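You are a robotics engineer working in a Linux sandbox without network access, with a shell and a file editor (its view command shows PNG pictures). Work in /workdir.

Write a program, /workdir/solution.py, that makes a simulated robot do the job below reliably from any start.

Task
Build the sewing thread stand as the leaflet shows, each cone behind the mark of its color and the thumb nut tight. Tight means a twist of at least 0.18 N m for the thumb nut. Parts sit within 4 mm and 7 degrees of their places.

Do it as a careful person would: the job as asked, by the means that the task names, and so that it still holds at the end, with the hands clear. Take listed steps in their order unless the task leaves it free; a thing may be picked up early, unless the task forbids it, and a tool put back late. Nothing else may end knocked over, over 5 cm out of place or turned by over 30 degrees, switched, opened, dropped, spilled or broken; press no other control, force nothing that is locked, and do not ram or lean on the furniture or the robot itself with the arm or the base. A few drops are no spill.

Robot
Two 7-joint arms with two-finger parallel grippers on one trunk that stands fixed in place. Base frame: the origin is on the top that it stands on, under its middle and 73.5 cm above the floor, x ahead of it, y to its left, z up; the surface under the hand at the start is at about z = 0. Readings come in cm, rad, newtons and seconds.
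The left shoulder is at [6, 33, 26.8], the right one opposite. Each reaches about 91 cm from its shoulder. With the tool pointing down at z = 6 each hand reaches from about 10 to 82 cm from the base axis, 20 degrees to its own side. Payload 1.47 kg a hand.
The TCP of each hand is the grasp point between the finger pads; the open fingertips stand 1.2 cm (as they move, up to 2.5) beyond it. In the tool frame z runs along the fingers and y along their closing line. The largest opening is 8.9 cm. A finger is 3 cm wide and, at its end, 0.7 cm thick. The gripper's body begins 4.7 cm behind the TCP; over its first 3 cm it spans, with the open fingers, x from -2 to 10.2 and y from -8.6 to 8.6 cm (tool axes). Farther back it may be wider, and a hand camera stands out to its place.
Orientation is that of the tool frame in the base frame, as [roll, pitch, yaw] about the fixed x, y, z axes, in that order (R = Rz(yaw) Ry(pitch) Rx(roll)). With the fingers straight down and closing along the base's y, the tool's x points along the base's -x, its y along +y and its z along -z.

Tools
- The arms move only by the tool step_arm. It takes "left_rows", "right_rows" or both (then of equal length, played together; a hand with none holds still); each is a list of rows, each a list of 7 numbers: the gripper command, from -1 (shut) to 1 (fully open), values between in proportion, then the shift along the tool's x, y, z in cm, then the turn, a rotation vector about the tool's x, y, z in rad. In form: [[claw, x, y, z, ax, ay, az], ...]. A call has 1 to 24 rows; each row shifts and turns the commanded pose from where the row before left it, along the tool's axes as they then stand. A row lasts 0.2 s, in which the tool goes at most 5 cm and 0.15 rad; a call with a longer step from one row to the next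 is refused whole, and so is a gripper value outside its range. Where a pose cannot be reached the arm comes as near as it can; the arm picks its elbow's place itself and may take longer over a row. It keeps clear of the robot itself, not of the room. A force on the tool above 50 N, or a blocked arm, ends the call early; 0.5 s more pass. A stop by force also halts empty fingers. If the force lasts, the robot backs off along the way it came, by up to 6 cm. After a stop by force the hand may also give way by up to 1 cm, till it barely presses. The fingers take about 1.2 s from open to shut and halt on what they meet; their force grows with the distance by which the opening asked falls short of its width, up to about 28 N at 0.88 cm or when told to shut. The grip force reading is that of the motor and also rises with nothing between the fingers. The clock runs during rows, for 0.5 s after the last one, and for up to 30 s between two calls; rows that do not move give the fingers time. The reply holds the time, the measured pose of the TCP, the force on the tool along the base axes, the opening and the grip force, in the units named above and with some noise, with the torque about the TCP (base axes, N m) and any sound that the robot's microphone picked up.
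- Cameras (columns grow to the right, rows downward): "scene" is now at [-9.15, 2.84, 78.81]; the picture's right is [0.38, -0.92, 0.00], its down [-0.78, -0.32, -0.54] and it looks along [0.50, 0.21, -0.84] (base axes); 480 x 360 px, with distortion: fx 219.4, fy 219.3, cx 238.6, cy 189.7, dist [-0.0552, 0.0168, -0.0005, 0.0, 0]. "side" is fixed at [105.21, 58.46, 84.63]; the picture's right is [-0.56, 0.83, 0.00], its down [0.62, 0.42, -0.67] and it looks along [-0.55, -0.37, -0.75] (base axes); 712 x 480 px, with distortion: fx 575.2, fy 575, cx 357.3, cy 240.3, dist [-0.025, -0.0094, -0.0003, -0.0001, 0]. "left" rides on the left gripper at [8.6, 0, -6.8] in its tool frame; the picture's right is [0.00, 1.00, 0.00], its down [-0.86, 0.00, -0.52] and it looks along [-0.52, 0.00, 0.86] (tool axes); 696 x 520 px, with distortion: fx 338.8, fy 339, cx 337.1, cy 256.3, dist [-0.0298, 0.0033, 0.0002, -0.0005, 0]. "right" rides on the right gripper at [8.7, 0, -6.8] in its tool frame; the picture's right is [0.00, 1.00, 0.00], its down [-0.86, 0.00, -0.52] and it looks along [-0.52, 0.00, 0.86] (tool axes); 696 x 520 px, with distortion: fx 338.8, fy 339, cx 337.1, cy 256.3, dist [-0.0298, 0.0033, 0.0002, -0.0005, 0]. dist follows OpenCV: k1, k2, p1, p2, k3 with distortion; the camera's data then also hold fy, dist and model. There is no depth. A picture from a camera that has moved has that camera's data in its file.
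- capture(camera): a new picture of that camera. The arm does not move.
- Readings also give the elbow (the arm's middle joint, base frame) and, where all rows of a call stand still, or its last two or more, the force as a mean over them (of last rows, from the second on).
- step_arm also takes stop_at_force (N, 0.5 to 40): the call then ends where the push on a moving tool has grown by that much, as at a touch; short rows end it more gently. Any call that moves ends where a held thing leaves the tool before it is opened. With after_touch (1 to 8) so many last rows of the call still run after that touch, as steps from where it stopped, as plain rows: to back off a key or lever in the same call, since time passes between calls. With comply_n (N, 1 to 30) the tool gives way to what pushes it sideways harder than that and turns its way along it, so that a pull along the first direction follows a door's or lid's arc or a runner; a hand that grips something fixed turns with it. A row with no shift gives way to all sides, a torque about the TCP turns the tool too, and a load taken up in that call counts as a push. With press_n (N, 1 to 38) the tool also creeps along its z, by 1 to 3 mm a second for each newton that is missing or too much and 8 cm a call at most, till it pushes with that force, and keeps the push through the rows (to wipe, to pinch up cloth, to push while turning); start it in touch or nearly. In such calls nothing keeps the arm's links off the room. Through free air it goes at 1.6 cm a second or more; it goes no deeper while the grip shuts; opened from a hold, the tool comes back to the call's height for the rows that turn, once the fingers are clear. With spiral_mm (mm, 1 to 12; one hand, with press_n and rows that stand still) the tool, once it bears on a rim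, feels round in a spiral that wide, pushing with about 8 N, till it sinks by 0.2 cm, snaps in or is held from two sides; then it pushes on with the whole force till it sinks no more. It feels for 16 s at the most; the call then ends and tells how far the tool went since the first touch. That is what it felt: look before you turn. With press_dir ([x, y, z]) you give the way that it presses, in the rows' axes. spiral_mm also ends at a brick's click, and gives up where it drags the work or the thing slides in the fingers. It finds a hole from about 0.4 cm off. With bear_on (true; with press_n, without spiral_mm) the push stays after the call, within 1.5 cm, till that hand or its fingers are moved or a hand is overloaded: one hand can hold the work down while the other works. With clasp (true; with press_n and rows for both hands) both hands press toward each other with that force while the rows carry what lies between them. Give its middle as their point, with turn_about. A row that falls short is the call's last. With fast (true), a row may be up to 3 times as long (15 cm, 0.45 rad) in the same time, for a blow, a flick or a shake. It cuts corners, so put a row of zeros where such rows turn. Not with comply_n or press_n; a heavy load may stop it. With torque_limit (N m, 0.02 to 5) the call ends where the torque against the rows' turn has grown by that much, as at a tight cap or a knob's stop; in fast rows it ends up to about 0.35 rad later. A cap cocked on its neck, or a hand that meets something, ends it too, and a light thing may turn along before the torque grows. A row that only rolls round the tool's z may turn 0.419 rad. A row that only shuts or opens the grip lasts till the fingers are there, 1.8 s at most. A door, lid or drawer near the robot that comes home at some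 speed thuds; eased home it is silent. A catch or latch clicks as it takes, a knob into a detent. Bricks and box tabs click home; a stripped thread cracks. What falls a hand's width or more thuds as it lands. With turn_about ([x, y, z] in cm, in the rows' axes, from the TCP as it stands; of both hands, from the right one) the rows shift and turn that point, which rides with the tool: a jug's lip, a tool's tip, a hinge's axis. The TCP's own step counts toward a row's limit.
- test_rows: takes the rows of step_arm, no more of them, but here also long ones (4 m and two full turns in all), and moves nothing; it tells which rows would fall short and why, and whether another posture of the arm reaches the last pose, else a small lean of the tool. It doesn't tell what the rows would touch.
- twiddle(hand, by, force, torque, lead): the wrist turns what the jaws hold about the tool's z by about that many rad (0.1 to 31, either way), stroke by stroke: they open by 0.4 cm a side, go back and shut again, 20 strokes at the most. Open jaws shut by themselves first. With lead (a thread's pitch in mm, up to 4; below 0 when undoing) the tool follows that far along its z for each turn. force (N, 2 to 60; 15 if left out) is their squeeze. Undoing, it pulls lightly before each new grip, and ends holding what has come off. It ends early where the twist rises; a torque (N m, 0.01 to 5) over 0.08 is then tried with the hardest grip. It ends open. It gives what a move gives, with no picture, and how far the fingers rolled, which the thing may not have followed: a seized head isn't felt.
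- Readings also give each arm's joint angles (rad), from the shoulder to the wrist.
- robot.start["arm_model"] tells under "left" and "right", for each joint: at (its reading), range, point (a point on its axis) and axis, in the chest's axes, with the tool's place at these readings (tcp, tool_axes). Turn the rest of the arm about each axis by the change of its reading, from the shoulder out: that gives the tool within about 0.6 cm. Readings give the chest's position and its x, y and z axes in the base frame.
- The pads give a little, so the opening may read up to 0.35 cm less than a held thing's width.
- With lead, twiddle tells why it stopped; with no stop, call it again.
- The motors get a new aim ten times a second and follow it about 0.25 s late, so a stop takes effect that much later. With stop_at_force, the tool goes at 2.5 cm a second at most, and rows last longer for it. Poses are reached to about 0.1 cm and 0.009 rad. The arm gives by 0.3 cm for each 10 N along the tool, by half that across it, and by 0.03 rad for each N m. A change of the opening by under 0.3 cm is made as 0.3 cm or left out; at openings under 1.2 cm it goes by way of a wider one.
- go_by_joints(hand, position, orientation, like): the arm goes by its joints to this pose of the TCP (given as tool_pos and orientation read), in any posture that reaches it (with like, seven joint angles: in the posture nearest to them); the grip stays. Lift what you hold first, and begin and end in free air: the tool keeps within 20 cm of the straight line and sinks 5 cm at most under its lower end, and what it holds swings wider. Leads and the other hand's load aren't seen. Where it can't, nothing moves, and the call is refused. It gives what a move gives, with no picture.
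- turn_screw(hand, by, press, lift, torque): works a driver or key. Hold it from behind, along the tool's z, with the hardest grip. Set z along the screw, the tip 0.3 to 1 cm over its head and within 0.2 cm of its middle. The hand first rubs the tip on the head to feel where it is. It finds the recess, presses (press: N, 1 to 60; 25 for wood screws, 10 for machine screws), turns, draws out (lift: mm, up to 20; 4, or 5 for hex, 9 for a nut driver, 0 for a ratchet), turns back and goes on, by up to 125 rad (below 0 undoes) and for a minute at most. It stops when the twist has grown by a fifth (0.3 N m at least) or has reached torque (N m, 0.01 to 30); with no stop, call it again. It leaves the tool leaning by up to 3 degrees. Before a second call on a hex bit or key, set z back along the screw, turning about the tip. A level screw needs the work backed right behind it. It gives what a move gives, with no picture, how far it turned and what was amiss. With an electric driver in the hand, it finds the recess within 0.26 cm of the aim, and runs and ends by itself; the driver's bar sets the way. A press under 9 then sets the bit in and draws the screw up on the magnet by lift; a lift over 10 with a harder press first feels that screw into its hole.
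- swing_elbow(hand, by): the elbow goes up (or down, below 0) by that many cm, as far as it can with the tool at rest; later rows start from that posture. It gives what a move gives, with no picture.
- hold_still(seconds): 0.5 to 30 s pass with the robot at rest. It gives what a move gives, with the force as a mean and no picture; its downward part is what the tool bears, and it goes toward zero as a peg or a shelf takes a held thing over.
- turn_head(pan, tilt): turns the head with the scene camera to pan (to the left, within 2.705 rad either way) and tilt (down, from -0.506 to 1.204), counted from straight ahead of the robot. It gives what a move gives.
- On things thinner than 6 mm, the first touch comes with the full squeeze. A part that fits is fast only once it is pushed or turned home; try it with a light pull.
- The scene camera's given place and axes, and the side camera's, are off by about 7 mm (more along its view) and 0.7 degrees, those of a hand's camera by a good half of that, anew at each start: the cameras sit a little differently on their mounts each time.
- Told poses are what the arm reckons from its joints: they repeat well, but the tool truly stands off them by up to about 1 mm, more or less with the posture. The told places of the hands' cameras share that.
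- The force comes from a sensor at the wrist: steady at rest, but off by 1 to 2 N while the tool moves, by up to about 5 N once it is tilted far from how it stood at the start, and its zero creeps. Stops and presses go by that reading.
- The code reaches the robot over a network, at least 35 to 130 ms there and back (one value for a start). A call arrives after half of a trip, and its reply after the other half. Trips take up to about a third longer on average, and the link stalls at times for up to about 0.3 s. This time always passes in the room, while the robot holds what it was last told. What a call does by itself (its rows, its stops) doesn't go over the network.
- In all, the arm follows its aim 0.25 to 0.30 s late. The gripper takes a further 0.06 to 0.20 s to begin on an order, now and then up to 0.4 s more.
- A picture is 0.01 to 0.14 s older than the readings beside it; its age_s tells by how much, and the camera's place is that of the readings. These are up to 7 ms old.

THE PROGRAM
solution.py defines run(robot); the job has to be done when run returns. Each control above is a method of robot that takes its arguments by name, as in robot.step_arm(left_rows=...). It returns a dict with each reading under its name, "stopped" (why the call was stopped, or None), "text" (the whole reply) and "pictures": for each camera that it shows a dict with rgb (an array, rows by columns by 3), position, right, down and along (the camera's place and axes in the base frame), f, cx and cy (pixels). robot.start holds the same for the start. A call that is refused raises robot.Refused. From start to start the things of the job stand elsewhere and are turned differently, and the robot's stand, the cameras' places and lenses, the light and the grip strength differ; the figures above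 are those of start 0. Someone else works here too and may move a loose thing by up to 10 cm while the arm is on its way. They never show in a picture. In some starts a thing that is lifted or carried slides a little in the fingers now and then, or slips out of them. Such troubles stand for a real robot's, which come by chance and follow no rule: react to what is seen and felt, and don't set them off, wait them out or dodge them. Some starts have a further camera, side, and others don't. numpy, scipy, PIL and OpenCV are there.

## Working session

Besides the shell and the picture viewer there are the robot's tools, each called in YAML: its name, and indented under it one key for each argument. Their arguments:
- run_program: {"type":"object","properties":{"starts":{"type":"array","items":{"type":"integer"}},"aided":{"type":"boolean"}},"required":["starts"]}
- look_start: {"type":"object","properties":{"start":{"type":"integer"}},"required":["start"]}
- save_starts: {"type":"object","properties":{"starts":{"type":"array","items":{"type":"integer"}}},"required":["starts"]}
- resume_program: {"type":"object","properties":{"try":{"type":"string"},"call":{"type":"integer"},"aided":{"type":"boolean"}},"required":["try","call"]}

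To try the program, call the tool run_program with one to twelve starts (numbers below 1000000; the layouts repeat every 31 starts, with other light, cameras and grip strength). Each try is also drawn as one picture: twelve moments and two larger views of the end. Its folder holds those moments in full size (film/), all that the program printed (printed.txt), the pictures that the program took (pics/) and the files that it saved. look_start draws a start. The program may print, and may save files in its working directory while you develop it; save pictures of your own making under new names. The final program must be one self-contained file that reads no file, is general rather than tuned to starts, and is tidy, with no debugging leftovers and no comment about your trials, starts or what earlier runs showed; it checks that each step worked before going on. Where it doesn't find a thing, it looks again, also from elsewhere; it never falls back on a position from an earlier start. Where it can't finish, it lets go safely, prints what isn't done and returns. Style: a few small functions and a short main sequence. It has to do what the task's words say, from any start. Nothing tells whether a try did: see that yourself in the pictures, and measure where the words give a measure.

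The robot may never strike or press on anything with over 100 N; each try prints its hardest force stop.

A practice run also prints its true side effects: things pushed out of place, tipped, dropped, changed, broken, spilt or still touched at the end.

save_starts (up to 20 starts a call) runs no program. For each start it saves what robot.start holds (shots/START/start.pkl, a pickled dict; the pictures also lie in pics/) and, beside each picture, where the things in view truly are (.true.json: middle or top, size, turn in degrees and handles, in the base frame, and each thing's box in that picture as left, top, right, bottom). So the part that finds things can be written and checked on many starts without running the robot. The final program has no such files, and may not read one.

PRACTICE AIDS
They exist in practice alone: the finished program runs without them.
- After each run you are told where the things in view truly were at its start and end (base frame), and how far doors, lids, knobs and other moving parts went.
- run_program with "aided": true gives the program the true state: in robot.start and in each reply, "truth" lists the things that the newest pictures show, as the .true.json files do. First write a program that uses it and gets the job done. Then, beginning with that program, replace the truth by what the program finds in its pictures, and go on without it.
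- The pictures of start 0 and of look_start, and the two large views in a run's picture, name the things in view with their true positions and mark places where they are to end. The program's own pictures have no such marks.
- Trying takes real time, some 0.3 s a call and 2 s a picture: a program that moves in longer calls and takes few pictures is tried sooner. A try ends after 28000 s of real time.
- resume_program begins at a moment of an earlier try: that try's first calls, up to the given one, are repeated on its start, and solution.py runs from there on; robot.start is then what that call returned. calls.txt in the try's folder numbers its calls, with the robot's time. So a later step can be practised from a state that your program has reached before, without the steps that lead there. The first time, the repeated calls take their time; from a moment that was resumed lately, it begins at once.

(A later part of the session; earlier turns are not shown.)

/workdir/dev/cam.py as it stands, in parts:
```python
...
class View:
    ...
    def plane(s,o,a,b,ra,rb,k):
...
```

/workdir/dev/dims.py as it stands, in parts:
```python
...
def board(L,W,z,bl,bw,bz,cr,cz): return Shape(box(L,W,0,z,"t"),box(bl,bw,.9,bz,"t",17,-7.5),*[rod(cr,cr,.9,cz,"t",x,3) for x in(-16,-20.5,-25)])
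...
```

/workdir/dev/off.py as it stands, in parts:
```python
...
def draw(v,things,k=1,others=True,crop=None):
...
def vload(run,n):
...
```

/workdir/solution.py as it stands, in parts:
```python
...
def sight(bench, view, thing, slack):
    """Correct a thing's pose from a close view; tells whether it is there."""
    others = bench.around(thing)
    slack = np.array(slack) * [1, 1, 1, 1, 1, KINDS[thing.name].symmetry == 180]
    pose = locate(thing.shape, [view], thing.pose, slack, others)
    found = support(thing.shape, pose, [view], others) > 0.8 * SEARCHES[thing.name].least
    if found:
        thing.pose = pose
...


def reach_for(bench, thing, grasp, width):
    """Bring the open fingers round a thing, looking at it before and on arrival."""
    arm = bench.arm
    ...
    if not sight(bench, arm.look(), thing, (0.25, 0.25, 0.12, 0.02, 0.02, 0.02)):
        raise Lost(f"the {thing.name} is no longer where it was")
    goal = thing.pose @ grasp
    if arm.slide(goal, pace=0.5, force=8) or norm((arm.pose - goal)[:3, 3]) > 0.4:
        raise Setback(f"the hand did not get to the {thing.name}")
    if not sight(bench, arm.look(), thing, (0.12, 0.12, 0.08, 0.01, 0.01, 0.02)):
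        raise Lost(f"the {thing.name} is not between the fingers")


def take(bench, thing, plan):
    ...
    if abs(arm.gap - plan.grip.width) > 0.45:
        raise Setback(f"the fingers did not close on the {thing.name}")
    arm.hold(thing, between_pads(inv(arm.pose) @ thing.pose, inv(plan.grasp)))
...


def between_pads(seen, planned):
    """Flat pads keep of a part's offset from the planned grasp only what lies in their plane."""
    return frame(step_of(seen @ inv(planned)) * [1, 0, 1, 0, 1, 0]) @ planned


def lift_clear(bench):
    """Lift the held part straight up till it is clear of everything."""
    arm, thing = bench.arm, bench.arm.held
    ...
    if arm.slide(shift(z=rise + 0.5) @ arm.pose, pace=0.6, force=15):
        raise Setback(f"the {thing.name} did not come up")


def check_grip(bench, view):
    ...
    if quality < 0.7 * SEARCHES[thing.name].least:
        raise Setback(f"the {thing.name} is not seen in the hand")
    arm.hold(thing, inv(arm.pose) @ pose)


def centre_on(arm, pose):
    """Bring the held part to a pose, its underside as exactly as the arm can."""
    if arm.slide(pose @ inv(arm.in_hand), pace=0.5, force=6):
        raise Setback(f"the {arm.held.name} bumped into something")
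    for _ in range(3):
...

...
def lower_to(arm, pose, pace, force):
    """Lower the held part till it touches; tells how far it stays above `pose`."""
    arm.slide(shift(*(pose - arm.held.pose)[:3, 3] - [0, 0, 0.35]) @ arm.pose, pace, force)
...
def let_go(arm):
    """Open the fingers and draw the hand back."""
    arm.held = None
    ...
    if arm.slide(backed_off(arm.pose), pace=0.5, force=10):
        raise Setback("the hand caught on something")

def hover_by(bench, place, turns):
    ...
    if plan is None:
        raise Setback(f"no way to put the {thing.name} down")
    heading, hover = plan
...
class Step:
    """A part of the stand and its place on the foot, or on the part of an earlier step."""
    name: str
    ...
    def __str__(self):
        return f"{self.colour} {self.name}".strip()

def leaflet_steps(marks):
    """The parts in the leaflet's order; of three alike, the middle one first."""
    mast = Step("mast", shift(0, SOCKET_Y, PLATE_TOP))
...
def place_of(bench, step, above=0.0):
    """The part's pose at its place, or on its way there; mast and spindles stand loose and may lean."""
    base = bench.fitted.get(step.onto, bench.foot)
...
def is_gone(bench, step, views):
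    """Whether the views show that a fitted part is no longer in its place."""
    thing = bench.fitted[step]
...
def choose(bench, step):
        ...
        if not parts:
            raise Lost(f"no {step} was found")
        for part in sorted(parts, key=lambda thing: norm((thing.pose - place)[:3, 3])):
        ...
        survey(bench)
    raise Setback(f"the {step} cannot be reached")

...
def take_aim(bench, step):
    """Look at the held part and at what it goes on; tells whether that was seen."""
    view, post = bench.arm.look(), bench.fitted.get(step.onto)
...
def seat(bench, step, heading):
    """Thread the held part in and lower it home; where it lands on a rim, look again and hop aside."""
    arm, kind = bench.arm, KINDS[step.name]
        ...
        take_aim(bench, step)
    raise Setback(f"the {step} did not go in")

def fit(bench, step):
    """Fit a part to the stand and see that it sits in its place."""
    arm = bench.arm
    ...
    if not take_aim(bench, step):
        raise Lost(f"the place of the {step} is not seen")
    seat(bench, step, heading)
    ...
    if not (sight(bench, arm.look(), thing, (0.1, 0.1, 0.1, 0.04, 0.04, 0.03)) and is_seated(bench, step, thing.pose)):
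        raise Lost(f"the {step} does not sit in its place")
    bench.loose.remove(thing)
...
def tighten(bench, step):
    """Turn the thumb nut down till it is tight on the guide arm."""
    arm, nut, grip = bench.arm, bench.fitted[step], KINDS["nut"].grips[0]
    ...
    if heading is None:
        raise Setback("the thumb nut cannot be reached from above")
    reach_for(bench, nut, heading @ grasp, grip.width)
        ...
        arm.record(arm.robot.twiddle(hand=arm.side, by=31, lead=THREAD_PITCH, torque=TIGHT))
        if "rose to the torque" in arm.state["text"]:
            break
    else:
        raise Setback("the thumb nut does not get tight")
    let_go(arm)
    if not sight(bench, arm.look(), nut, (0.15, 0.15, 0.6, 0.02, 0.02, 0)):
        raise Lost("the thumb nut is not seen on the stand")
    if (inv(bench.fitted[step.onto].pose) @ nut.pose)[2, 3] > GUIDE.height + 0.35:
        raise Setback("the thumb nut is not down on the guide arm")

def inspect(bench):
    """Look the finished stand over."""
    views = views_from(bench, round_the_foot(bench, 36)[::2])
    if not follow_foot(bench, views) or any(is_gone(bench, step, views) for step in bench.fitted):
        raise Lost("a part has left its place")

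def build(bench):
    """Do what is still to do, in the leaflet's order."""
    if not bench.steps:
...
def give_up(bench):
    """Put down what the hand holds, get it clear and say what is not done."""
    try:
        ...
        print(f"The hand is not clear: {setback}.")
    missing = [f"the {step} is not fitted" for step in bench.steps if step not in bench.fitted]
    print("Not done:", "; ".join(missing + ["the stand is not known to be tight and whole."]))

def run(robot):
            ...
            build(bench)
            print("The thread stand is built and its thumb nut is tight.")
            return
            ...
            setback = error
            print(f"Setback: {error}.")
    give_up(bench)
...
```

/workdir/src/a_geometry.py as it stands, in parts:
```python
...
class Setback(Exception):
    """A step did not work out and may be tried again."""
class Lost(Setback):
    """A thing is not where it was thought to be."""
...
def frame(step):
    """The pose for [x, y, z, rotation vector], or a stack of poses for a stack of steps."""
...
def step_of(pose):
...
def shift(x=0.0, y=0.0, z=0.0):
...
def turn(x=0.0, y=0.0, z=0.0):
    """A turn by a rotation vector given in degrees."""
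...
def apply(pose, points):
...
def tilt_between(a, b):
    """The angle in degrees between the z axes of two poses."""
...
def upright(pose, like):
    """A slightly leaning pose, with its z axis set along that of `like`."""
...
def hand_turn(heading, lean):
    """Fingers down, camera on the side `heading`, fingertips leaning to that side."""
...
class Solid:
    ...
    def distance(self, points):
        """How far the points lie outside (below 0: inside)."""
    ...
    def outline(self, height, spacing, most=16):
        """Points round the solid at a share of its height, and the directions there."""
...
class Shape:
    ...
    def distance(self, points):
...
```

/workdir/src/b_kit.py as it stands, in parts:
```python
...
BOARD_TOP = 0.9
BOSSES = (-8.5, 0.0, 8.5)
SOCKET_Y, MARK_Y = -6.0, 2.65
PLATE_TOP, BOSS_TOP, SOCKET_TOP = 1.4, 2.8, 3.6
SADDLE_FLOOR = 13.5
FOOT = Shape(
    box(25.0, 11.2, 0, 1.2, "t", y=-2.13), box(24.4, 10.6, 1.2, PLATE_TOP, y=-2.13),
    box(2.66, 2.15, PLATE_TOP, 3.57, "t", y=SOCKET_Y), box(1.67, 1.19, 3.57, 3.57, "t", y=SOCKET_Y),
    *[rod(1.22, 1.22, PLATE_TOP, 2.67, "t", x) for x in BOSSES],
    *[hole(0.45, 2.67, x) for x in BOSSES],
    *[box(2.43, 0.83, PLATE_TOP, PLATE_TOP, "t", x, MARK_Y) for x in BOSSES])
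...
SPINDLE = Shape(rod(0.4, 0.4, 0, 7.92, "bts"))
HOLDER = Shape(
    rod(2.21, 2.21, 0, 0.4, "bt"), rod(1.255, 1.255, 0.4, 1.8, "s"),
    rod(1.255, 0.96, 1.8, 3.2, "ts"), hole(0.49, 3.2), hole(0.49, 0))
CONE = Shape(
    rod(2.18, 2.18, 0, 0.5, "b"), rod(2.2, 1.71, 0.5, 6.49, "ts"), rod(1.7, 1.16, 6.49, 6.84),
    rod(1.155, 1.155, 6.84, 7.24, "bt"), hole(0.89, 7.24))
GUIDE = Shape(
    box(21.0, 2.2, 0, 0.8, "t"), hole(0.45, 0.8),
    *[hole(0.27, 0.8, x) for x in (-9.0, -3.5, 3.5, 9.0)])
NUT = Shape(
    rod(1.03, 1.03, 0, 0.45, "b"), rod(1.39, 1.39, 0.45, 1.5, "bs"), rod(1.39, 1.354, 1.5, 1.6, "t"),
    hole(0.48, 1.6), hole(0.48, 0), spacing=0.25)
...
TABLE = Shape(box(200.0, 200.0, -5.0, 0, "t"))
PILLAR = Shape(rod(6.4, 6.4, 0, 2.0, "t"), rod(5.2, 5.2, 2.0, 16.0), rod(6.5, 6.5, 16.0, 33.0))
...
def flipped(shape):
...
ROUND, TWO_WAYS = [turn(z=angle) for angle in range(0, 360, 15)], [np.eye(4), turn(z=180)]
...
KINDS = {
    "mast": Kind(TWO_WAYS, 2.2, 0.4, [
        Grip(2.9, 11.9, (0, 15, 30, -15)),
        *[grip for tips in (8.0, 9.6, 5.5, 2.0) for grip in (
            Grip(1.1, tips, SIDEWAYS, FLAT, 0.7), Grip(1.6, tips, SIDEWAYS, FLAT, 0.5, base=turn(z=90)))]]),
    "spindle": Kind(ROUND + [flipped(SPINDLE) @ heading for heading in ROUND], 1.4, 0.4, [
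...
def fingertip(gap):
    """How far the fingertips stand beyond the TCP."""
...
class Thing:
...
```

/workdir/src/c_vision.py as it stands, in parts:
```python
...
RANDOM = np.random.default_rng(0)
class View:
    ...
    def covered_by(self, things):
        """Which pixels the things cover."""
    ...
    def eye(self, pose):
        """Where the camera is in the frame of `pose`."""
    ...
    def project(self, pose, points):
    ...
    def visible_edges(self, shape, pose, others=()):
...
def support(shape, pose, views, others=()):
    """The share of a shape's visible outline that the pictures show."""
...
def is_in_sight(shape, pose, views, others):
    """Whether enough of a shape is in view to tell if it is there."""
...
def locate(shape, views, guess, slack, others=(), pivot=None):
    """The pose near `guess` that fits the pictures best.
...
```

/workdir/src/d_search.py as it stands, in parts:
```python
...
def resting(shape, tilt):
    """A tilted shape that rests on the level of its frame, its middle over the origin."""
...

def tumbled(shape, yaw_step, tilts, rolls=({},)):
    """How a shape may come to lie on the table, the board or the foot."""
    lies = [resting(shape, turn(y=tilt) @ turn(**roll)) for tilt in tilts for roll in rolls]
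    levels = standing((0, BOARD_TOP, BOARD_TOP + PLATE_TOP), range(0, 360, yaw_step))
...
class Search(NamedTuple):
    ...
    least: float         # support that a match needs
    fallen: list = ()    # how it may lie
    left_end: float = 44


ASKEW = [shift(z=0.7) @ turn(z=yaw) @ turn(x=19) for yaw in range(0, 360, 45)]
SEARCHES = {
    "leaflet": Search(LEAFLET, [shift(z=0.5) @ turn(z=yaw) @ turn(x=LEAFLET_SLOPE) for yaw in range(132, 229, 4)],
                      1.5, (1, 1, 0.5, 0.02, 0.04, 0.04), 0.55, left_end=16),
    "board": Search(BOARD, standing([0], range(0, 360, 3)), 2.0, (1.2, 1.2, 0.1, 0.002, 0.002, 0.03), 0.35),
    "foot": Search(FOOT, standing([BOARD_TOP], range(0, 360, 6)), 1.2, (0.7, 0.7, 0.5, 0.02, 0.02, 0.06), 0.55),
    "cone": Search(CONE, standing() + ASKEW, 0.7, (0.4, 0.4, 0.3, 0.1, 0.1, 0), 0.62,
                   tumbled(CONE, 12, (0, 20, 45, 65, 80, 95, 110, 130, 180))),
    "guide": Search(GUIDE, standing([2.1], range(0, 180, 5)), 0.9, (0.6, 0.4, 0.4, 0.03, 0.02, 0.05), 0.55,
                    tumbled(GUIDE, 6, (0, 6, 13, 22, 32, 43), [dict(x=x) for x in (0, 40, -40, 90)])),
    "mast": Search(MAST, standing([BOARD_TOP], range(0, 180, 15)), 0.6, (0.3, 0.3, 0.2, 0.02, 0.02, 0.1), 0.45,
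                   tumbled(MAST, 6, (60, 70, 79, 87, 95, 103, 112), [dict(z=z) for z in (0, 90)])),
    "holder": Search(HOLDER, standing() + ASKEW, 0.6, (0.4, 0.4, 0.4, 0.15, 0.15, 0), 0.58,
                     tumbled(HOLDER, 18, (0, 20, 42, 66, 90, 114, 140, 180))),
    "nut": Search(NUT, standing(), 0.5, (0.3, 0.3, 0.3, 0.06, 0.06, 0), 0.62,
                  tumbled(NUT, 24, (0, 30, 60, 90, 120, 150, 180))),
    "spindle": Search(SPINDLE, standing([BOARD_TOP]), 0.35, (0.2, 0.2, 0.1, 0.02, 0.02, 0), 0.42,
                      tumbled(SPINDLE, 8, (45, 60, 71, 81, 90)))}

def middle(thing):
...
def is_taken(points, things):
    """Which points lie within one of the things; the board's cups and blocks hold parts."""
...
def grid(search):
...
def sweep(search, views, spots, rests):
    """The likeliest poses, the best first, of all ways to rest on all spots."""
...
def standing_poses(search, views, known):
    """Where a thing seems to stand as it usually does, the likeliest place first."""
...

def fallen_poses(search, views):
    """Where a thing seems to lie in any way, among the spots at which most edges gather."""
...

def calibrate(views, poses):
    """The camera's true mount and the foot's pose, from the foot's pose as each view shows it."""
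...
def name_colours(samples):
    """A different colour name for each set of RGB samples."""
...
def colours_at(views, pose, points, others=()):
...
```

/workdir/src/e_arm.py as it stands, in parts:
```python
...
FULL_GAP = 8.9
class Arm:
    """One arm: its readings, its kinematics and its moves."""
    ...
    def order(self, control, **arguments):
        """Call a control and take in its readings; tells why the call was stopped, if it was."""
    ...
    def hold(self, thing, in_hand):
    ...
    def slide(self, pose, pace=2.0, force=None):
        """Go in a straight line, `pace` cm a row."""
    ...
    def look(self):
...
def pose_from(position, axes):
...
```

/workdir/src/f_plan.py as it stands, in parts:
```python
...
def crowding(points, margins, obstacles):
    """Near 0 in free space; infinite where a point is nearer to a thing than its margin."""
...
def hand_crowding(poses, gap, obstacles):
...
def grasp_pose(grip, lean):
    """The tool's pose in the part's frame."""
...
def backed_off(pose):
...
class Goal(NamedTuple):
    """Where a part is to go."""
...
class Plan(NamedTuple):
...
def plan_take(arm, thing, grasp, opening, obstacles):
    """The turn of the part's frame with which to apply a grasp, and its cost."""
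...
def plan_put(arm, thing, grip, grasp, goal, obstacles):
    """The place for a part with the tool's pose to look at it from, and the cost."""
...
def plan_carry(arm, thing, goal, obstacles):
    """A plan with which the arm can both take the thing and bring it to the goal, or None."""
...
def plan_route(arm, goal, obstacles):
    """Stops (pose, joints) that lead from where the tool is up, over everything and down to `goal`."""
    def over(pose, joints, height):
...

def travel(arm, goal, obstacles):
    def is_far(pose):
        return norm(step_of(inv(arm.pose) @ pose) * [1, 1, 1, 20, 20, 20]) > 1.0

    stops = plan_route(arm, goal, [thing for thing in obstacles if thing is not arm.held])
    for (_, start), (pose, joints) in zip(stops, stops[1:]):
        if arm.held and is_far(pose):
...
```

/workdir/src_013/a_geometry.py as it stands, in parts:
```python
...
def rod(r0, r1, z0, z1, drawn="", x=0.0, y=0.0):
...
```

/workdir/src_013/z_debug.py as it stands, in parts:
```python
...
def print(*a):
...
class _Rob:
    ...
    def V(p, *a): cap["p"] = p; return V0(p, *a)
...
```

```bash
cd /workdir && python - <<'E'
f='src/d_search.py'
s=open(f).read()
def sub(a,b):
    global s
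    assert a in s,a
    s=s.replace(a,b,1)
sub('''    fallen: list = ()    # how it may lie
    left_end: float = 44
''','''    fallen: list = ()    # how it may lie
    sway: tuple = ()     # by how much it may be turned from that
    left_end: int = 44   # of the grid
''')
sub("tumbled(CONE, 12, (0, 20, 45, 65, 80, 95, 110, 130, 180)))","tumbled(CONE, 12, (0, 20, 45, 65, 80, 95, 110, 130, 180)), (0.12, 0.12, 0))")
sub("[dict(x=x) for x in (0, 40, -40, 90)]))","[turn(x=x) for x in (0, 40, -40, 90)]),\n                    (0.3, 0.06, 0.05))")
sub("[dict(z=z) for z in (0, 90)]))","[turn(z=z) for z in (0, 90)]),\n                   (0.06, 0.06, 0.25))")
sub("tumbled(HOLDER, 18, (0, 20, 42, 66, 90, 114, 140, 180)))","tumbled(HOLDER, 18, (0, 20, 42, 66, 90, 114, 140, 180)), (0.18, 0.18, 0))")
sub("tumbled(NUT, 24, (0, 30, 60, 90, 120, 150, 180)))","tumbled(NUT, 24, (0, 30, 60, 90, 120, 150, 180)), (0.22, 0.22, 0))")
sub("tumbled(SPINDLE, 8, (45, 60, 71, 81, 90)))","tumbled(SPINDLE, 8, (45, 60, 71, 81, 90)), (0.07, 0.07, 0))")
sub("rolls=({},)","rolls=(np.eye(4),)"); sub("turn(y=tilt) @ turn(**roll)","turn(y=tilt) @ roll")
a=s.index('def fallen_poses'); b=s.index('def calibrate')
s=s[:a]+'''def busy_spots(search, views):
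    """The spots round which most edges gather."""
    spots, heat = grid(search), 0
    for view in views:
        density = cv2.GaussianBlur(view.edge.astype(np.float32), (0, 0), 9)
        heat += np.sqrt(map_coordinates(density, view.project(shift(z=2.0), spots).T[::-1], order=0))
    return spots[np.argsort(-heat)[:10 ** 6 // len(search.fallen)]]


def fit_to(views, name, guess, known, fallen=False):
    """The thing near a guess that the views show best, and their support; 0 if it cannot be there."""
    search = SEARCHES[name]
    slack = (*[0.6 * search.pitch] * 3, *search.sway) if fallen else search.slack
    pivot = guess @ shift(z=fallen * search.shape.height / 2)
    thing = Thing(name, search.shape, locate(search.shape, views, guess, slack, known, pivot))
    skin = apply(thing.pose, thing.shape.skin)
    sunk = -min([0] + [other.shape.solids[0].distance(apply(inv(other.pose), skin)).min()
                       for other in known if name in KINDS and other.name not in KINDS])
    doubled = any(norm(middle(other) - middle(thing)) < 1.8 for other in known if other.name == name)
    quality = 0 if sunk > 0.45 or doubled else support(thing.shape, thing.pose, views, known)
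    thing.pose = shift(z=sunk) @ thing.pose
    return thing, quality


def pick(fits, count, least):
    """Of fits (thing, quality), up to `count` good ones at different places, the best first."""
    found = []
    for thing, quality in sorted(fits, key=lambda fit: -fit[1]):
        if len(found) < count and quality > least and all(norm(middle(other) - middle(thing)) > 1.8 for other in found):
            found.append(thing)
    return found


def find(name, count, views, known):
    """Up to `count` things of one name that stand as usual, apart from those already known."""
    guesses = standing_poses(SEARCHES[name], views, known)[:2 * count + 3]
    return pick([fit_to(views, name, pose, known) for pose in guesses], count, SEARCHES[name].least)


def fit_fallen(name, views, news, guesses, known):
    """Fits of a part that may lie in any way; matches in `news`, the unexplained edges, count twice."""
    fits = [fit_to(views, name, pose, known, fallen=True) for pose in guesses]
    return [(thing, (quality + 2 * support(thing.shape, thing.pose, news, known)) / 3)
            for thing, quality in fits if quality > 0 and not is_taken(middle(thing), known)]


'''+s[b:]
open(f,'w').write(s)
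E
cat > src/g_bench.py <<'E'
# ---------------------------------------------------------------- the bench

# The camera's places for a survey: x, y, z, and the hand's heading and lean.
SURVEY = [(50, 17, 40, 90, 18), (28, 20, 39, 80, 15), (22, 15, 38, 0, 18), (26, 17, 37, -80, 20),
          (50, 18, 36, -90, 35), (72, 17, 37, -70, 25), (76, 12, 37, 0, 24), (73, 19, 37, 60, 20),
          (50, 15, 37, 0, 25)]
# The hand's headings and leans for close views.
ANGLES = [(100, -5), (-10, 50), (-100, -5), (0, -5), (70, 45), (-70, 45), (150, 25), (-150, 25)]
COUNTS = {"cone": 3, "guide": 1, "mast": 1, "holder": 3, "nut": 1, "spindle": 3}


class Bench:
    """What is known of the things on the bench."""

    def __init__(self, robot):
        self.arm, self.other_arm = Arm(robot, "left"), Arm(robot, "right")
        bases = [self.arm.points[0], self.other_arm.points[0], np.zeros(3)]
        self.fixed = [Thing("table", TABLE, np.eye(4))] + [Thing("pillar", PILLAR, shift(*p[:2])) for p in bases]
        self.leaflet = self.board = self.foot = None
        self.loose, self.fitted, self.steps = [], {}, []
        self.bare_views = []                  # of the first survey, with the parts blanked out
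        self.grip = self.taken_from = None    # of the part that was taken last

    @property
    def parts(self):
        return [*self.fitted.values(), *self.loose]

    @property
    def things(self):
        return self.fixed + [thing for thing in (self.leaflet, self.board, self.foot) if thing] + self.parts

    def around(self, thing):
        return [other for other in self.things if other is not thing]

    def missing(self, name):
        return COUNTS[name] - sum(part.name == name for part in self.parts)

    def move_foot(self, pose):
        for thing in self.fitted.values():
            thing.pose = pose @ inv(self.foot.pose) @ thing.pose
        self.foot.pose = pose


def park(arm):
    """Lift an idle arm and draw it back to its own side."""
    high = shift(z=max(0, 40 - arm.pose[2, 3])) @ arm.pose
    aside = high.copy()
    aside[:3, 3] = 30, arm.points[0, 1], 42
    for pose in (high, aside):
        if arm.slide(pose, pace=4.0):
            raise Setback(f"the {arm.side} arm could not be parked")


def views_from(bench, poses, most=None):
    """Views from those of the tool's poses that the arm can get to."""
    views = []
    for pose in poses:
        try:
            stops = plan_route(bench.arm, pose, bench.around(bench.arm.held))
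        except Setback:
            continue
        travel(bench.arm, stops)
        views.append(bench.arm.look())
        if len(views) == most:
            break
    if not views:
        raise Setback("no place to look from")
    return views


def views_round(bench, point, distance, most):
    """Views of a point from several sides."""
    back = shift(*-(bench.arm.mount @ shift(z=distance))[:3, 3] - [0, 0, 2])
    return views_from(bench, [shift(*point) @ hand_turn(*angles) @ back for angles in ANGLES], most)


def views_of_foot(bench, distance, most):
    return views_round(bench, (bench.foot.pose @ shift(0, -1.5, PLATE_TOP))[:3, 3], distance, most)


def overview(bench, scatter):
    """Views of the whole bench, from places up to `scatter` cm off the usual ones."""
    places = SURVEY + scatter * RANDOM.uniform(-1, 1, (len(SURVEY), 5)) * [1, 1, 0.3, 5, 1.5]
    return views_from(bench, [shift(x, y, z) @ hand_turn(heading, lean) @ shift(*-bench.arm.mount[:3, 3])
                              for x, y, z, heading, lean in places])


def first_sight_of_foot(views):
    """The foot's pose from single views, which need not yet agree."""
    for view in views:
        for foot in find("foot", 1, [view], []):
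            if len(view.visible_edges(FOOT, foot.pose)) > 0.7 * len(FOOT.rows):
                return foot.pose
    raise Setback("the foot was not found")


def calibrate_on_foot(bench, views, guess):
    """Correct the camera's mount so that all views agree on the foot."""
    sights = [(view, locate(FOOT, [view], guess, (0.7, 0.7, 0.7, 0.02, 0.02, 0.02))) for view in views
              if len(view.visible_edges(FOOT, guess)) > 0.5 * len(FOOT.rows)]
    sights = [(view, pose) for view, pose in sights if support(FOOT, pose, [view]) > 0.55]
    if len(sights) < 3:
        raise Setback("the foot was seen too seldom")
    mount, pose = calibrate(*zip(*sights))
    for view in views:
        view.mount = mount
    if np.mean([support(FOOT, pose, [view]) > 0.5 for view, _ in sights]) < 0.7:
        raise Setback("the views of the foot do not agree")
    bench.arm.mount, bench.foot = mount, Thing("foot", FOOT, pose)


def follow_foot(bench, views):
    """Correct the foot's pose, if it is still about where it was."""
    others = bench.around(bench.foot)
    pose = locate(FOOT, views, bench.foot.pose, (0.25, 0.25, 0.04, 0.002, 0.002, 0.015), others)
    found = support(FOOT, pose, views, others) > 0.5
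    if found:
        bench.move_foot(pose)
    return found


def find_furniture(bench, views):
    """The leaflet and the parts board."""
    for name in ("leaflet", "board"):
        found = find(name, 1, views, [])
        if not found and not getattr(bench, name):
            raise Setback(f"the {name} was not found")
        setattr(bench, name, found[0] if found else getattr(bench, name))


def colour_cones(bench, views):
    thread = np.vstack([rod(1.5, 1.3, 2.0, 5.0).outline(height, 0.4)[0] for height in (0, 0.5, 1)])
    samples = {cone: colours_at(views, cone.pose, thread, bench.around(cone))
               for cone in bench.parts if cone.name == "cone" and cone is not bench.arm.held}
    seen = {cone: rgb for cone, rgb in samples.items() if len(rgb)}
    for cone, colour in zip(seen, name_colours(list(seen.values()))):
        cone.colour = colour


def hunt(bench, name, views):
    """Look for a part that has fallen or been moved, and check likely places from close by."""
    def unexplained(some_views):
        return [view.unexplained(bench.parts, bench.bare_views) for view in some_views]

    search, known, news = SEARCHES[name], bench.things, unexplained(views)
    guesses = standing_poses(search, views, known)[:3] + sweep(search, news, busy_spots(search, news), search.fallen)[:12]
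    for hint in pick(fit_fallen(name, views, news, guesses, known), 3, 0.15):
        close = views_round(bench, middle(hint), 25, 3)
        news, spots = unexplained(close), grid(search)
        guesses = sweep(search, news, spots[norm((spots - middle(hint))[:, :2], axis=1) < 3], search.fallen)
        found = pick(fit_fallen(name, close, news, [hint.pose, *guesses[:10]], known), 1, 0.45)
        if found:
            return found
    return []


def get_ready(bench):
    """Calibrate the camera on the foot and list what is on the bench; gives the marks' colours."""
    park(bench.other_arm)
    bench.arm.grip(FULL_GAP)
    views = overview(bench, 2 if bench.foot else 0)
    bench.loose = []
    calibrate_on_foot(bench, views, first_sight_of_foot(views))
    find_furniture(bench, views)
    for name, count in COUNTS.items():
        bench.loose += find(name, count, views, bench.things)
    colour_cones(bench, views)
    more = views + views_of_foot(bench, 21, 6)
    calibrate_on_foot(bench, more, bench.foot.pose)
    for thing in bench.loose:
        thing.pose = locate(thing.shape, more, thing.pose, np.divide(SEARCHES[thing.name].slack, 2), bench.around(thing))
    for view in views:
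        view.contrast[view.covered_by(bench.loose)] = 0
    bench.bare_views = views
    spots = [np.array([[x + dx, MARK_Y, PLATE_TOP] for dx in (-0.7, 0, 0.7)]) for x in BOSSES]
    return name_colours([colours_at(more, bench.foot.pose, points) for points in spots])


E
python - <<'E'
f='/workdir/src/f_plan.py'
s=open(f).read()
s=s.replace('''def travel(arm, goal, obstacles):
    def is_far''','''def travel(arm, stops):
    def is_far''').replace('''    stops = plan_route(arm, goal, [thing for thing in obstacles if thing is not arm.held])
''','')
open(f,'w').write(s)
E
cat > src/h_handle.py <<'E'
# ------------------------------------------------------ taking and putting

def go_to(bench, pose):
    travel(bench.arm, plan_route(bench.arm, pose, bench.around(bench.arm.held)))


def sight(bench, view, thing, slack):
    """Correct a thing's pose from a close view; tells whether it is there."""
    search, others = SEARCHES[thing.name], bench.around(thing)
    pose = locate(thing.shape, [view], thing.pose, np.array(slack) * np.sign(search.slack), others)
    found = support(thing.shape, pose, [view], others) > 0.8 * search.least
    if found:
        thing.pose = pose
    return found


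def reach_for(bench, thing, grasp, opening):
    """Bring the open fingers round a thing, looking at it before and on arrival."""
    arm = bench.arm
    arm.grip(opening)
    go_to(bench, backed_off(thing.pose @ grasp))
    if not sight(bench, arm.look(), thing, (0.22, 0.22, 0.12, 0.02, 0.02, 0.02)):
        raise Lost(f"the {thing.name} is no longer where it was")
    goal = thing.pose @ grasp
    arm.slide(goal, pace=0.5, force=8)
    if norm((arm.pose - goal)[:3, 3]) > 0.4:
        raise Setback(f"the hand did not get to the {thing.name}")
    if not sight(bench, arm.look(), thing, (0.12, 0.12, 0.08, 0.01, 0.01, 0.02)):
        raise Lost(f"the {thing.name} is not between the fingers")


def take(bench, thing, plan):
    arm, grip = bench.arm, plan.grip
    thing.pose = thing.pose @ plan.heading
    reach_for(bench, thing, plan.grasp, plan.opening)
    bench.grip, bench.taken_from = grip, thing.pose
    if grip.bite is not None and grip.bite < 0.3:
        arm.slide(arm.pose @ shift(z=0.35), pace=0.1, force=3)
    arm.grip(0)
    closed = arm.gap
    if abs(closed - grip.width) > 0.45:
        raise Setback(f"the fingers did not close on the {thing.name}")
    arm.hold(thing, between_pads(inv(arm.pose) @ thing.pose, inv(plan.grasp)))
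    lift_clear(bench)
    if arm.gap < closed - 0.2:
        lower_to(arm, bench.taken_from, 0.25, 4)
        let_go(arm)
        raise Setback(f"the {thing.name} slid in the fingers as it was lifted")


def between_pads(seen, planned):
    """Flat pads keep of a part's offset from the planned grasp only what lies in their plane."""
    return frame(step_of(seen @ inv(planned)) * [1, 0, 1, 0, 1, 0]) @ planned


def lift_clear(bench):
    """Lift the held part straight up till it is clear of everything."""
    arm, thing = bench.arm, bench.arm.held
    for rise in np.arange(0.0, 12.0):
        if np.isfinite(crowding(apply(shift(z=rise) @ thing.pose, thing.shape.skin), 1.0, bench.around(thing))):
            break
    if arm.slide(shift(z=rise + 0.5) @ arm.pose, pace=0.6, force=15):
        let_go(arm)
        raise Setback(f"the {thing.name} did not come up")


def check_grip(bench, view):
    """Measure how the part now sits in the fingers; its weight may have drawn it down or turned it."""
    arm, thing = bench.arm, bench.arm.held
    others, across = bench.around(thing), arm.pose[:3, 1]
    pads = pose_from((arm.pose @ shift(z=fingertip(arm.gap) - 0.8))[:3, 3], [np.cross(across, [0, 0, 1]), across, [0, 0, 1]])
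    guesses = [(0.0, (0.04, 0.02, 0.04, 0.004, 0.008, 0.004), 0.0), (0.0, (0.1, 0.03, 0.2, 0.005, 0.05, 0.005), 0.05)]
    guesses += [(drop, (0.2, 0.03, 0.4, 0.005, 0.15, 0.005), 0.1) for drop in (0.0, 0.5, 1.0, 1.5, 2.0, 2.5)]
    fits = []
    for drop, slack, doubt in guesses:
        pose = locate(thing.shape, [view], shift(z=-drop) @ thing.pose, slack, others, pads)
        fits.append((support(thing.shape, pose, [view], others) - doubt, pose))
    quality, pose = max(fits, key=lambda fit: fit[0])
    if quality < 0.7 * SEARCHES[thing.name].least:
        raise Setback(f"the {thing.name} is not seen in the hand")
    arm.hold(thing, inv(arm.pose) @ pose)


def centre_on(arm, pose):
    """Bring the held part to a pose, its underside as exactly as the arm can."""
    if arm.slide(pose @ inv(arm.in_hand), pace=0.5, force=6):
        raise Setback(f"the {arm.held.name} bumped into something")
    for _ in range(2):
        error = (pose - arm.held.pose)[:2, 3]
        if norm(error) < 0.05:
            break
        arm.slide(shift(*0.7 * error) @ arm.pose)


def height_over(arm, pose):
    return (arm.held.pose - pose)[2, 3]


def lower_to(arm, pose, pace, force):
    """Lower the held part till it touches; tells how far it stays above `pose`."""
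    arm.slide(shift(*(pose - arm.held.pose)[:3, 3] - [0, 0, 0.35]) @ arm.pose, pace, force)
    return height_over(arm, pose)


def let_go(arm):
    """Open the fingers and draw the hand back."""
    arm.held = None
    arm.grip(arm.gap + 1.4)
    if arm.slide(backed_off(arm.pose), pace=0.5, force=10):
        raise Setback("the hand caught on something")


def hover_by(bench, goal):
    """Carry the held part to beside its goal; gives the pose to put it there in."""
    arm, thing = bench.arm, bench.arm.held
    plan, _ = plan_put(arm, thing, bench.grip, inv(arm.in_hand), goal, bench.around(thing))
    if plan is None:
        raise Setback(f"no way to put the {thing.name} down")
    place, hover = plan
    go_to(bench, hover)
    return place


def set_down(bench, goal):
    arm = bench.arm
    place = hover_by(bench, goal)
    arm.slide(shift(z=goal.depth + 2.0) @ place @ inv(arm.in_hand), pace=0.5, force=6)
    lower_to(arm, place, 0.25, 4)
    let_go(arm)


def free_spots(bench, thing, away_from):
    """Three places on the board for a thing: roomy, near it and away from another thing."""
    spots = [bench.board.pose @ shift(x, y, BOARD_TOP) for x in range(-30, 31, 3) for y in range(-8, 9, 2)]
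    points = np.array([spot[:3, 3] for spot in spots])
    room = np.min([other.shape.distance(apply(inv(other.pose), points + [0, 0, 3 if other is bench.board else 0.7]))
                   * (2 if other is bench.board else 1) for other in bench.around(thing) if other.name != "table"], 0)
    merit = room.clip(None, 8) + 0.3 * norm(points - middle(away_from), axis=1).clip(None, 14) \
        - 0.05 * norm(points - middle(thing), axis=1)
    return [spots[k] for k in np.argsort(-merit)[:7:3]]


def aside(bench, thing, away_from, standing_up):
    """The goal of setting a thing down on a free spot, either so that it stands or in any way."""
    spots = free_spots(bench, thing, away_from)

    def places(grip):
        tilts = [turn(y=tilt) @ inv(grip.base) for tilt in grip.tilts]
        rests = [resting(thing.shape, tilt) for tilt in tilts if tilt[2, 2] > 0.7 or not standing_up]
        return [spot @ yaw @ rest for spot in spots for yaw in ROUND[::2] for rest in rests]

    return Goal(places, 0.0)


def set_aside(bench, thing, away_from):
    """Move a thing to a free spot, standing if that can be; tells whether there was a way."""
    for goal in (aside(bench, thing, away_from, standing_up) for standing_up in (True, False)):
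        plan = plan_carry(bench.arm, thing, goal, bench.things)
        if plan:
            take(bench, thing, plan)
            set_down(bench, goal)
            return True
    return False


def put_away(bench):
    """Get the held part out of the hand: onto a free spot, or else back where it came from."""
    arm, thing = bench.arm, bench.arm.held
    goals = [aside(bench, thing, thing, standing_up) for standing_up in (True, False)]
    for goal in goals:
        if plan_put(arm, thing, bench.grip, inv(arm.in_hand), goal, bench.around(thing))[0]:
            return set_down(bench, goal)
    return set_down(bench, Goal(lambda grip: [bench.taken_from], 2.5))


E
cat > src/i_steps.py <<'E'
# -------------------------------------------------------------------- steps

THREAD_PITCH, TIGHT = 1.25, 0.25
MOST_SETBACKS = 24
HOPS = [np.zeros(6)] * 2 + [np.array([r * np.sin(a), r * np.cos(a), 0, 0, 0, 0.025 * np.sin(3 * a)])
                            for r, n in ((0.13, 5), (0.24, 5)) for a in np.arange(n) * 2.5 + 5 * r]


@dataclass(eq=False)
class Step:
    """A part of the stand and its place on the foot, or on the part of an earlier step."""
    name: str
    place: np.ndarray
    onto: "Step" = None
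    colour: str = ""

    def __str__(self):
        return f"{self.colour} {self.name}".strip()

    @property
    def level(self):
        """The height of the place over the foot's underside."""
        return self.place[2, 3] + (self.onto.level if self.onto else 0)

    def takes(self, part):
        return (part.name, part.colour) == (self.name, self.colour)


def leaflet_steps(marks):
    """The parts in the leaflet's order; of three alike, the middle one first."""
    mast = Step("mast", shift(0, SOCKET_Y, PLATE_TOP))
    spindles = {marks[k]: Step("spindle", shift(BOSSES[k], 0, PLATE_TOP)) for k in (1, 0, 2)}
    holders = [Step("holder", shift(z=1.4), spindle) for spindle in spindles.values()]
    cones = [Step("cone", shift(z=1.9), spindle, colour) for colour, spindle in spindles.items()]
    guide = Step("guide", shift(z=SADDLE_FLOOR), mast)
    return [mast, *spindles.values(), *holders, *cones, guide, Step("nut", shift(z=1.5), guide)]


def place_of(bench, step, above=0.0):
    """The part's pose at its place, or on its way there; mast and spindles stand loose and may lean."""
    foot = bench.foot.pose
    pose = upright(bench.fitted.get(step.onto, bench.foot).pose @ step.place @ shift(z=above), foot)
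    return pose @ shift(z=step.level + above - (inv(foot) @ pose)[2, 3])


def is_seated(bench, step, pose):
    offset = inv(place_of(bench, step)) @ pose
    turned = min(norm(step_of(offset @ heading)[3:]) for heading in KINDS[step.name].turns)
    if len(KINDS[step.name].turns) > 2:
        turned = np.arccos(min(1, abs(offset[2, 2]) if step.name == "spindle" else offset[2, 2]))
    x, y, z = (offset @ shift(z=SEARCHES[step.name].shape.height / 2))[:3, 3]
    z -= SEARCHES[step.name].shape.height / 2
    return np.hypot(x, y) < 0.4 and -0.35 - 0.7 * (step.name == "nut") < z < 0.33 and turned < np.radians(7)


def is_gone(bench, step, views):
    """Whether the views show that a fitted part is no longer in its place."""
    thing = bench.fitted[step]
    others = bench.around(thing)
    if not is_in_sight(thing.shape, thing.pose, views, others):
        return False
    pose = locate(thing.shape, views, thing.pose, (0.1, 0.1, 0.1, 0.02, 0.02, 0), others)
    return support(thing.shape, pose, views, others) < 0.5 * SEARCHES[thing.name].least \
        or not is_seated(bench, step, pose)


def check_fitted(bench, views):
    """Follow the foot, and count as loose again what has left its place on it."""
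    if not follow_foot(bench, views):
        for foot in find("foot", 1, views, [bench.leaflet]):
            bench.move_foot(foot.pose)
    for step in reversed(list(bench.fitted)):
        if is_gone(bench, step, views):
            bench.loose.append(bench.fitted.pop(step))


def check_loose(bench, views):
    """Keep the loose parts that are still about where they were, or where they may have landed."""
    held, step = bench.arm.held, next_step(bench)
    guesses = [(part.name, part.pose) for part in bench.loose if part is not held]
    if step and not held:
        guesses += [(step.name, place_of(bench, step, above)) for above in (0, 0.7, KINDS[step.name].depth)]
    bench.loose = [held] if held else []
    for name in COUNTS:
        fits = [fit_to(views, name, pose, bench.things) for kind, pose in guesses if kind == name]
        bench.loose += pick(fits, bench.missing(name), SEARCHES[name].least)


def survey(bench):
    """Look the bench over again; where a part is missing, once more from other places."""
    if not bench.arm.held:
        bench.arm.grip(FULL_GAP)
    for scatter in (0, 8):
        views = overview(bench, scatter)
        find_furniture(bench, views)
        check_fitted(bench, views)
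        check_loose(bench, views)
        for name in [name for name in COUNTS for _ in range(bench.missing(name))]:
            bench.loose += hunt(bench, name, views)
        colour_cones(bench, views)
        if not any(map(bench.missing, COUNTS)):
            return


def next_step(bench):
    return next((step for step in bench.steps if step not in bench.fitted), None)


def goal_of(bench, step):
    turns = [heading for heading in KINDS[step.name].turns if heading[2, 2] > 0]
    return Goal(lambda grip: [place_of(bench, step) @ heading for heading in turns], KINDS[step.name].depth)


def take_part(bench, step):
    """Take the nearest part for a step. Where it cannot be put in directly, make room and look again."""
    place, goal = place_of(bench, step), goal_of(bench, step)
    parts = sorted(filter(step.takes, bench.loose), key=lambda part: norm(middle(part) - place[:3, 3]))
    for part in parts:
        plan = plan_carry(bench.arm, part, goal, bench.things)
        if plan:
            return take(bench, part, plan)
        if make_room(bench, part, goal):
            raise Setback(f"the {step} could not be taken as it lay, so room was made")
    raise Lost(f"the {step} cannot be reached" if parts else f"no {step} was found")


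def make_room(bench, part, goal):
    """Set aside a neighbour that is in the hand's way, or else the part itself; tells whether it did."""
    near = sorted((thing for thing in bench.loose if thing is not part),
                  key=lambda thing: norm(middle(thing) - middle(part)))[:2]
    for neighbour in near:
        if plan_carry(bench.arm, part, goal, bench.around(neighbour)) and set_aside(bench, neighbour, part):
            return True
    return set_aside(bench, part, part) or any(
        norm(middle(neighbour) - middle(part)) < 9 and set_aside(bench, neighbour, part) for neighbour in near)


def take_aim(bench, step):
    """Look at the held part and at what it goes on; tells whether that was seen."""
    view, post = bench.arm.look(), bench.fitted.get(step.onto)
    check_grip(bench, view)
    foot_seen = step.name not in ("guide", "nut") and follow_foot(bench, [view])
    if not post:
        return foot_seen
    wobble = (0.1, 0.1, 0.05, 0.01, 0.01, 0.03) if post.name == "guide" else (0.04, 0.04, 0.01, 0.025, 0.025, 0.05)
    return sight(bench, view, post, wobble)


def seat(bench, step, heading):
    """Thread the held part in and lower it home; where it lands on a rim, look again and hop aside."""
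    arm, kind = bench.arm, KINDS[step.name]
    centre_on(arm, place_of(bench, step, kind.depth + 1.0) @ heading)
    for hop in HOPS:
        entry = place_of(bench, step, kind.depth) @ heading @ frame(hop)
        place = place_of(bench, step) @ heading @ frame(hop / 2)
        if height_over(arm, entry) > -0.24:
            centre_on(arm, shift(z=0.35) @ entry)
            lower_to(arm, shift(z=-0.4) @ entry, 0.12, 4)
        else:
            centre_on(arm, shift(z=height_over(arm, place)) @ place)
        if height_over(arm, entry) < -0.24 and lower_to(arm, place, 0.25, 6) < kind.play:
            return
        arm.slide(shift(z=0.45) @ arm.pose)
        take_aim(bench, step)
    raise Setback(f"the {step} did not go in")


def put_in(bench, step):
    """Fit a part to the stand and see that it sits in its place."""
    arm = bench.arm
    if arm.held and not step.takes(arm.held):
        put_away(bench)
    if not arm.held:
        take_part(bench, step)
    part = arm.held
    heading = inv(place_of(bench, step)) @ hover_by(bench, goal_of(bench, step))
    if not take_aim(bench, step):
        raise Lost(f"the place of the {step} is not seen")
    seat(bench, step, heading)
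    let_go(arm)
    if not (sight(bench, arm.look(), part, (0.1, 0.1, 0.1, 0.04, 0.04, 0.03)) and is_seated(bench, step, part.pose)):
        raise Lost(f"the {step} does not sit in its place")
    return part


def fit(bench, step):
    """Do one step; a part that slipped out over its place may be home already."""
    home = [part for part in filter(step.takes, bench.loose)
            if part is not bench.arm.held and is_seated(bench, step, part.pose)]
    part = home[0] if home else put_in(bench, step)
    if part.pose[2, 2] < 0:
        part.pose = part.pose @ flipped(part.shape)
    bench.loose.remove(part)
    bench.fitted[step] = part


def tighten(bench, step):
    """Turn the thumb nut down till it is tight on the guide arm."""
    arm, nut, grip = bench.arm, bench.fitted[step], KINDS["nut"].grips[0]
    nut.pose, grasp = upright(nut.pose, bench.foot.pose), grasp_pose(grip, 0)
    heading, _ = plan_take(arm, nut, grasp, grip.width + 2.0, bench.around(nut))
    if heading is None:
        raise Setback("the thumb nut cannot be reached from above")
    reach_for(bench, nut, heading @ grasp, grip.width + 2.0)
    arm.slide(upright(nut.pose, bench.foot.pose) @ heading @ grasp, pace=0.3, force=8)
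    for _ in range(4):
        arm.order("twiddle", hand=arm.side, by=31, lead=THREAD_PITCH, torque=TIGHT)
        if "rose to the torque" in arm.state["text"]:
            break
    else:
        raise Setback("the thumb nut does not get tight")
    let_go(arm)
    if not sight(bench, arm.look(), nut, (0.15, 0.15, 0.6, 0.02, 0.02, 0)):
        raise Lost("the thumb nut is not seen on the stand")
    if (inv(place_of(bench, step.onto)) @ nut.pose)[2, 3] > GUIDE.height + 0.35:
        raise Setback("the thumb nut is not down on the guide arm")


def inspect(bench):
    """Look the finished stand over."""
    views = views_of_foot(bench, 36, 3)
    if not follow_foot(bench, views) or any(is_gone(bench, step, views) for step in bench.fitted):
        raise Lost("a part has left its place")


def build(bench):
    """Do what is still to do, in the leaflet's order."""
    if not bench.steps:
        bench.steps = leaflet_steps(get_ready(bench))
    while next_step(bench):
        fit(bench, next_step(bench))
    tighten(bench, bench.steps[-1])
    inspect(bench)


def recover(bench, setback):
    """After a setback: get the hand clear, set a part down for a new grip, and look everything over."""
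    arm = bench.arm
    if arm.held:
        lift_clear(bench)
        if bench.grip.tilts and not isinstance(setback, Lost):
            put_away(bench)
    elif np.isinf(hand_crowding([arm.pose], FULL_GAP, bench.around(None))):
        let_go(arm)
    if bench.steps:
        survey(bench)


def give_up(bench):
    """Put down what the hand holds, get it clear and say what is not done."""
    arm = bench.arm
    for move in (lambda: arm.held and put_away(bench),
                 lambda: arm.held and lower_to(arm, shift(*arm.held.pose[:2, 3]), 0.5, 4),
                 lambda: let_go(arm)):
        try:
            move()
        except Setback as setback:
            print(f"While letting go: {setback}.")
    missing = [f"the {step} is not fitted" for step in bench.steps if step not in bench.fitted]
    print("Not done:", "; ".join(missing + ["the stand is not known to be tight and whole."]))


def run(robot):
    bench, setback = Bench(robot), None
    for _ in range(MOST_SETBACKS):
        try:
            if setback:
                recover(bench, setback)
            build(bench)
            print("The thread stand is built and its thumb nut is tight.")
            return
        except Setback as error:
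            setback = error
            print(f"Setback: {error}.")
    give_up(bench)
E
cat > dev/t8.py <<'E'
# stage 1 of the hunt on logged drops: run first_view name
exec(open('/workdir/dev/off.py').read())
for run,n0,name in [('013_start20',30,'spindle'),('013_start0',40,'holder')]+[(a,int(b),c) for a,b,c in (x.split(':') for x in sys.argv[1:])]:
    B=[vload(run,n) for n in range(1,10)]; ref=vload(run,16); V=[vload(run,n) for n in range(n0,n0+9)]
    for b in B: b.mount=ref.mount; b.contrast[b.covered_by(ref.things[7:])]=0
    known=V[0].things; hand=vload(run,n0-1).tool[:3,3]; lost=min([t for t in known if t.name==name],key=lambda t:norm(middle(t)-hand)); known=[t for t in known if t is not lost]
    t0=time.time(); news=[v.unexplained(known[7:],B) for v in V]; s=SEARCHES[name]; t1=time.time()
    G=standing_poses(s,V,known)[:3]; t2=time.time(); G+=sweep(s,news,busy_spots(s,news),s.fallen)[:12]; t3=time.time()
    F=fit_fallen(name,V,news,G,known); print(run,name,len(s.fallen),'times',np.diff([t0,t1,t2,t3,time.time()]))
    for t,q in sorted(F,key=lambda f:-f[1])[:6]: print('  ',middle(t),'tilt %.0f q %.2f sup %.2f'%(tilt_between(t.pose,np.eye(4)),q,support(t.shape,t.pose,V,known)))
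    print('  true',{(tuple(x['centre']),x['tilt']) for v in V for x in v.truth if {'cone':'mini'}.get(name,name) in x['name']})
    best=pick(F,1,0); ims=[]
    for v in news:
        im=draw(v,best); im[v.edge]=(0,0,255); ims.append(im)
    cv2.imwrite('pics/h_%s.png'%run,np.vstack([np.hstack(ims[i:i+3]) for i in (0,3,6)]))
E
OMP_NUM_THREADS=1 python dev/t8.py
```

```text
013_start20 spindle 675 times [ 0.3   2.27 23.87  2.2 ]
   [68.3  -1.75  5.17] tilt 2 q 0.14 sup 0.36
   [33.4  10.63  4.76] tilt 2 q 0.11 sup 0.32
   [24.98 18.95  4.84] tilt 1 q 0.09 sup 0.26
  true {((50.0, 12.7, 6.3), 0), ((34.2, 10.1, 2.0), 80), ((41.7, 12.6, 6.3), 4)}
013_start0 holder 480 times [ 0.26  5.04 25.22  3.7 ]
   [20.2  34.32  3.61] tilt 123 q 0.09 sup 0.28
   [19.13 38.08  3.69] tilt 122 q 0.09 sup 0.27
   [17.62 38.02  3.78] tilt 122 q 0.09 sup 0.26
   [17.95 36.03  1.69] tilt 123 q 0.08 sup 0.25
   [20.27 34.62  3.15] tilt 57 q 0.06 sup 0.19
   [19.01 38.5   4.75] tilt 42 q 0.02 sup 0.06
  true {((44.7, 14.5, 3.9), 0), ((85.4, 6.7, 2.5), 0), ((50.1, 12.7, 5.3), 0)}
```

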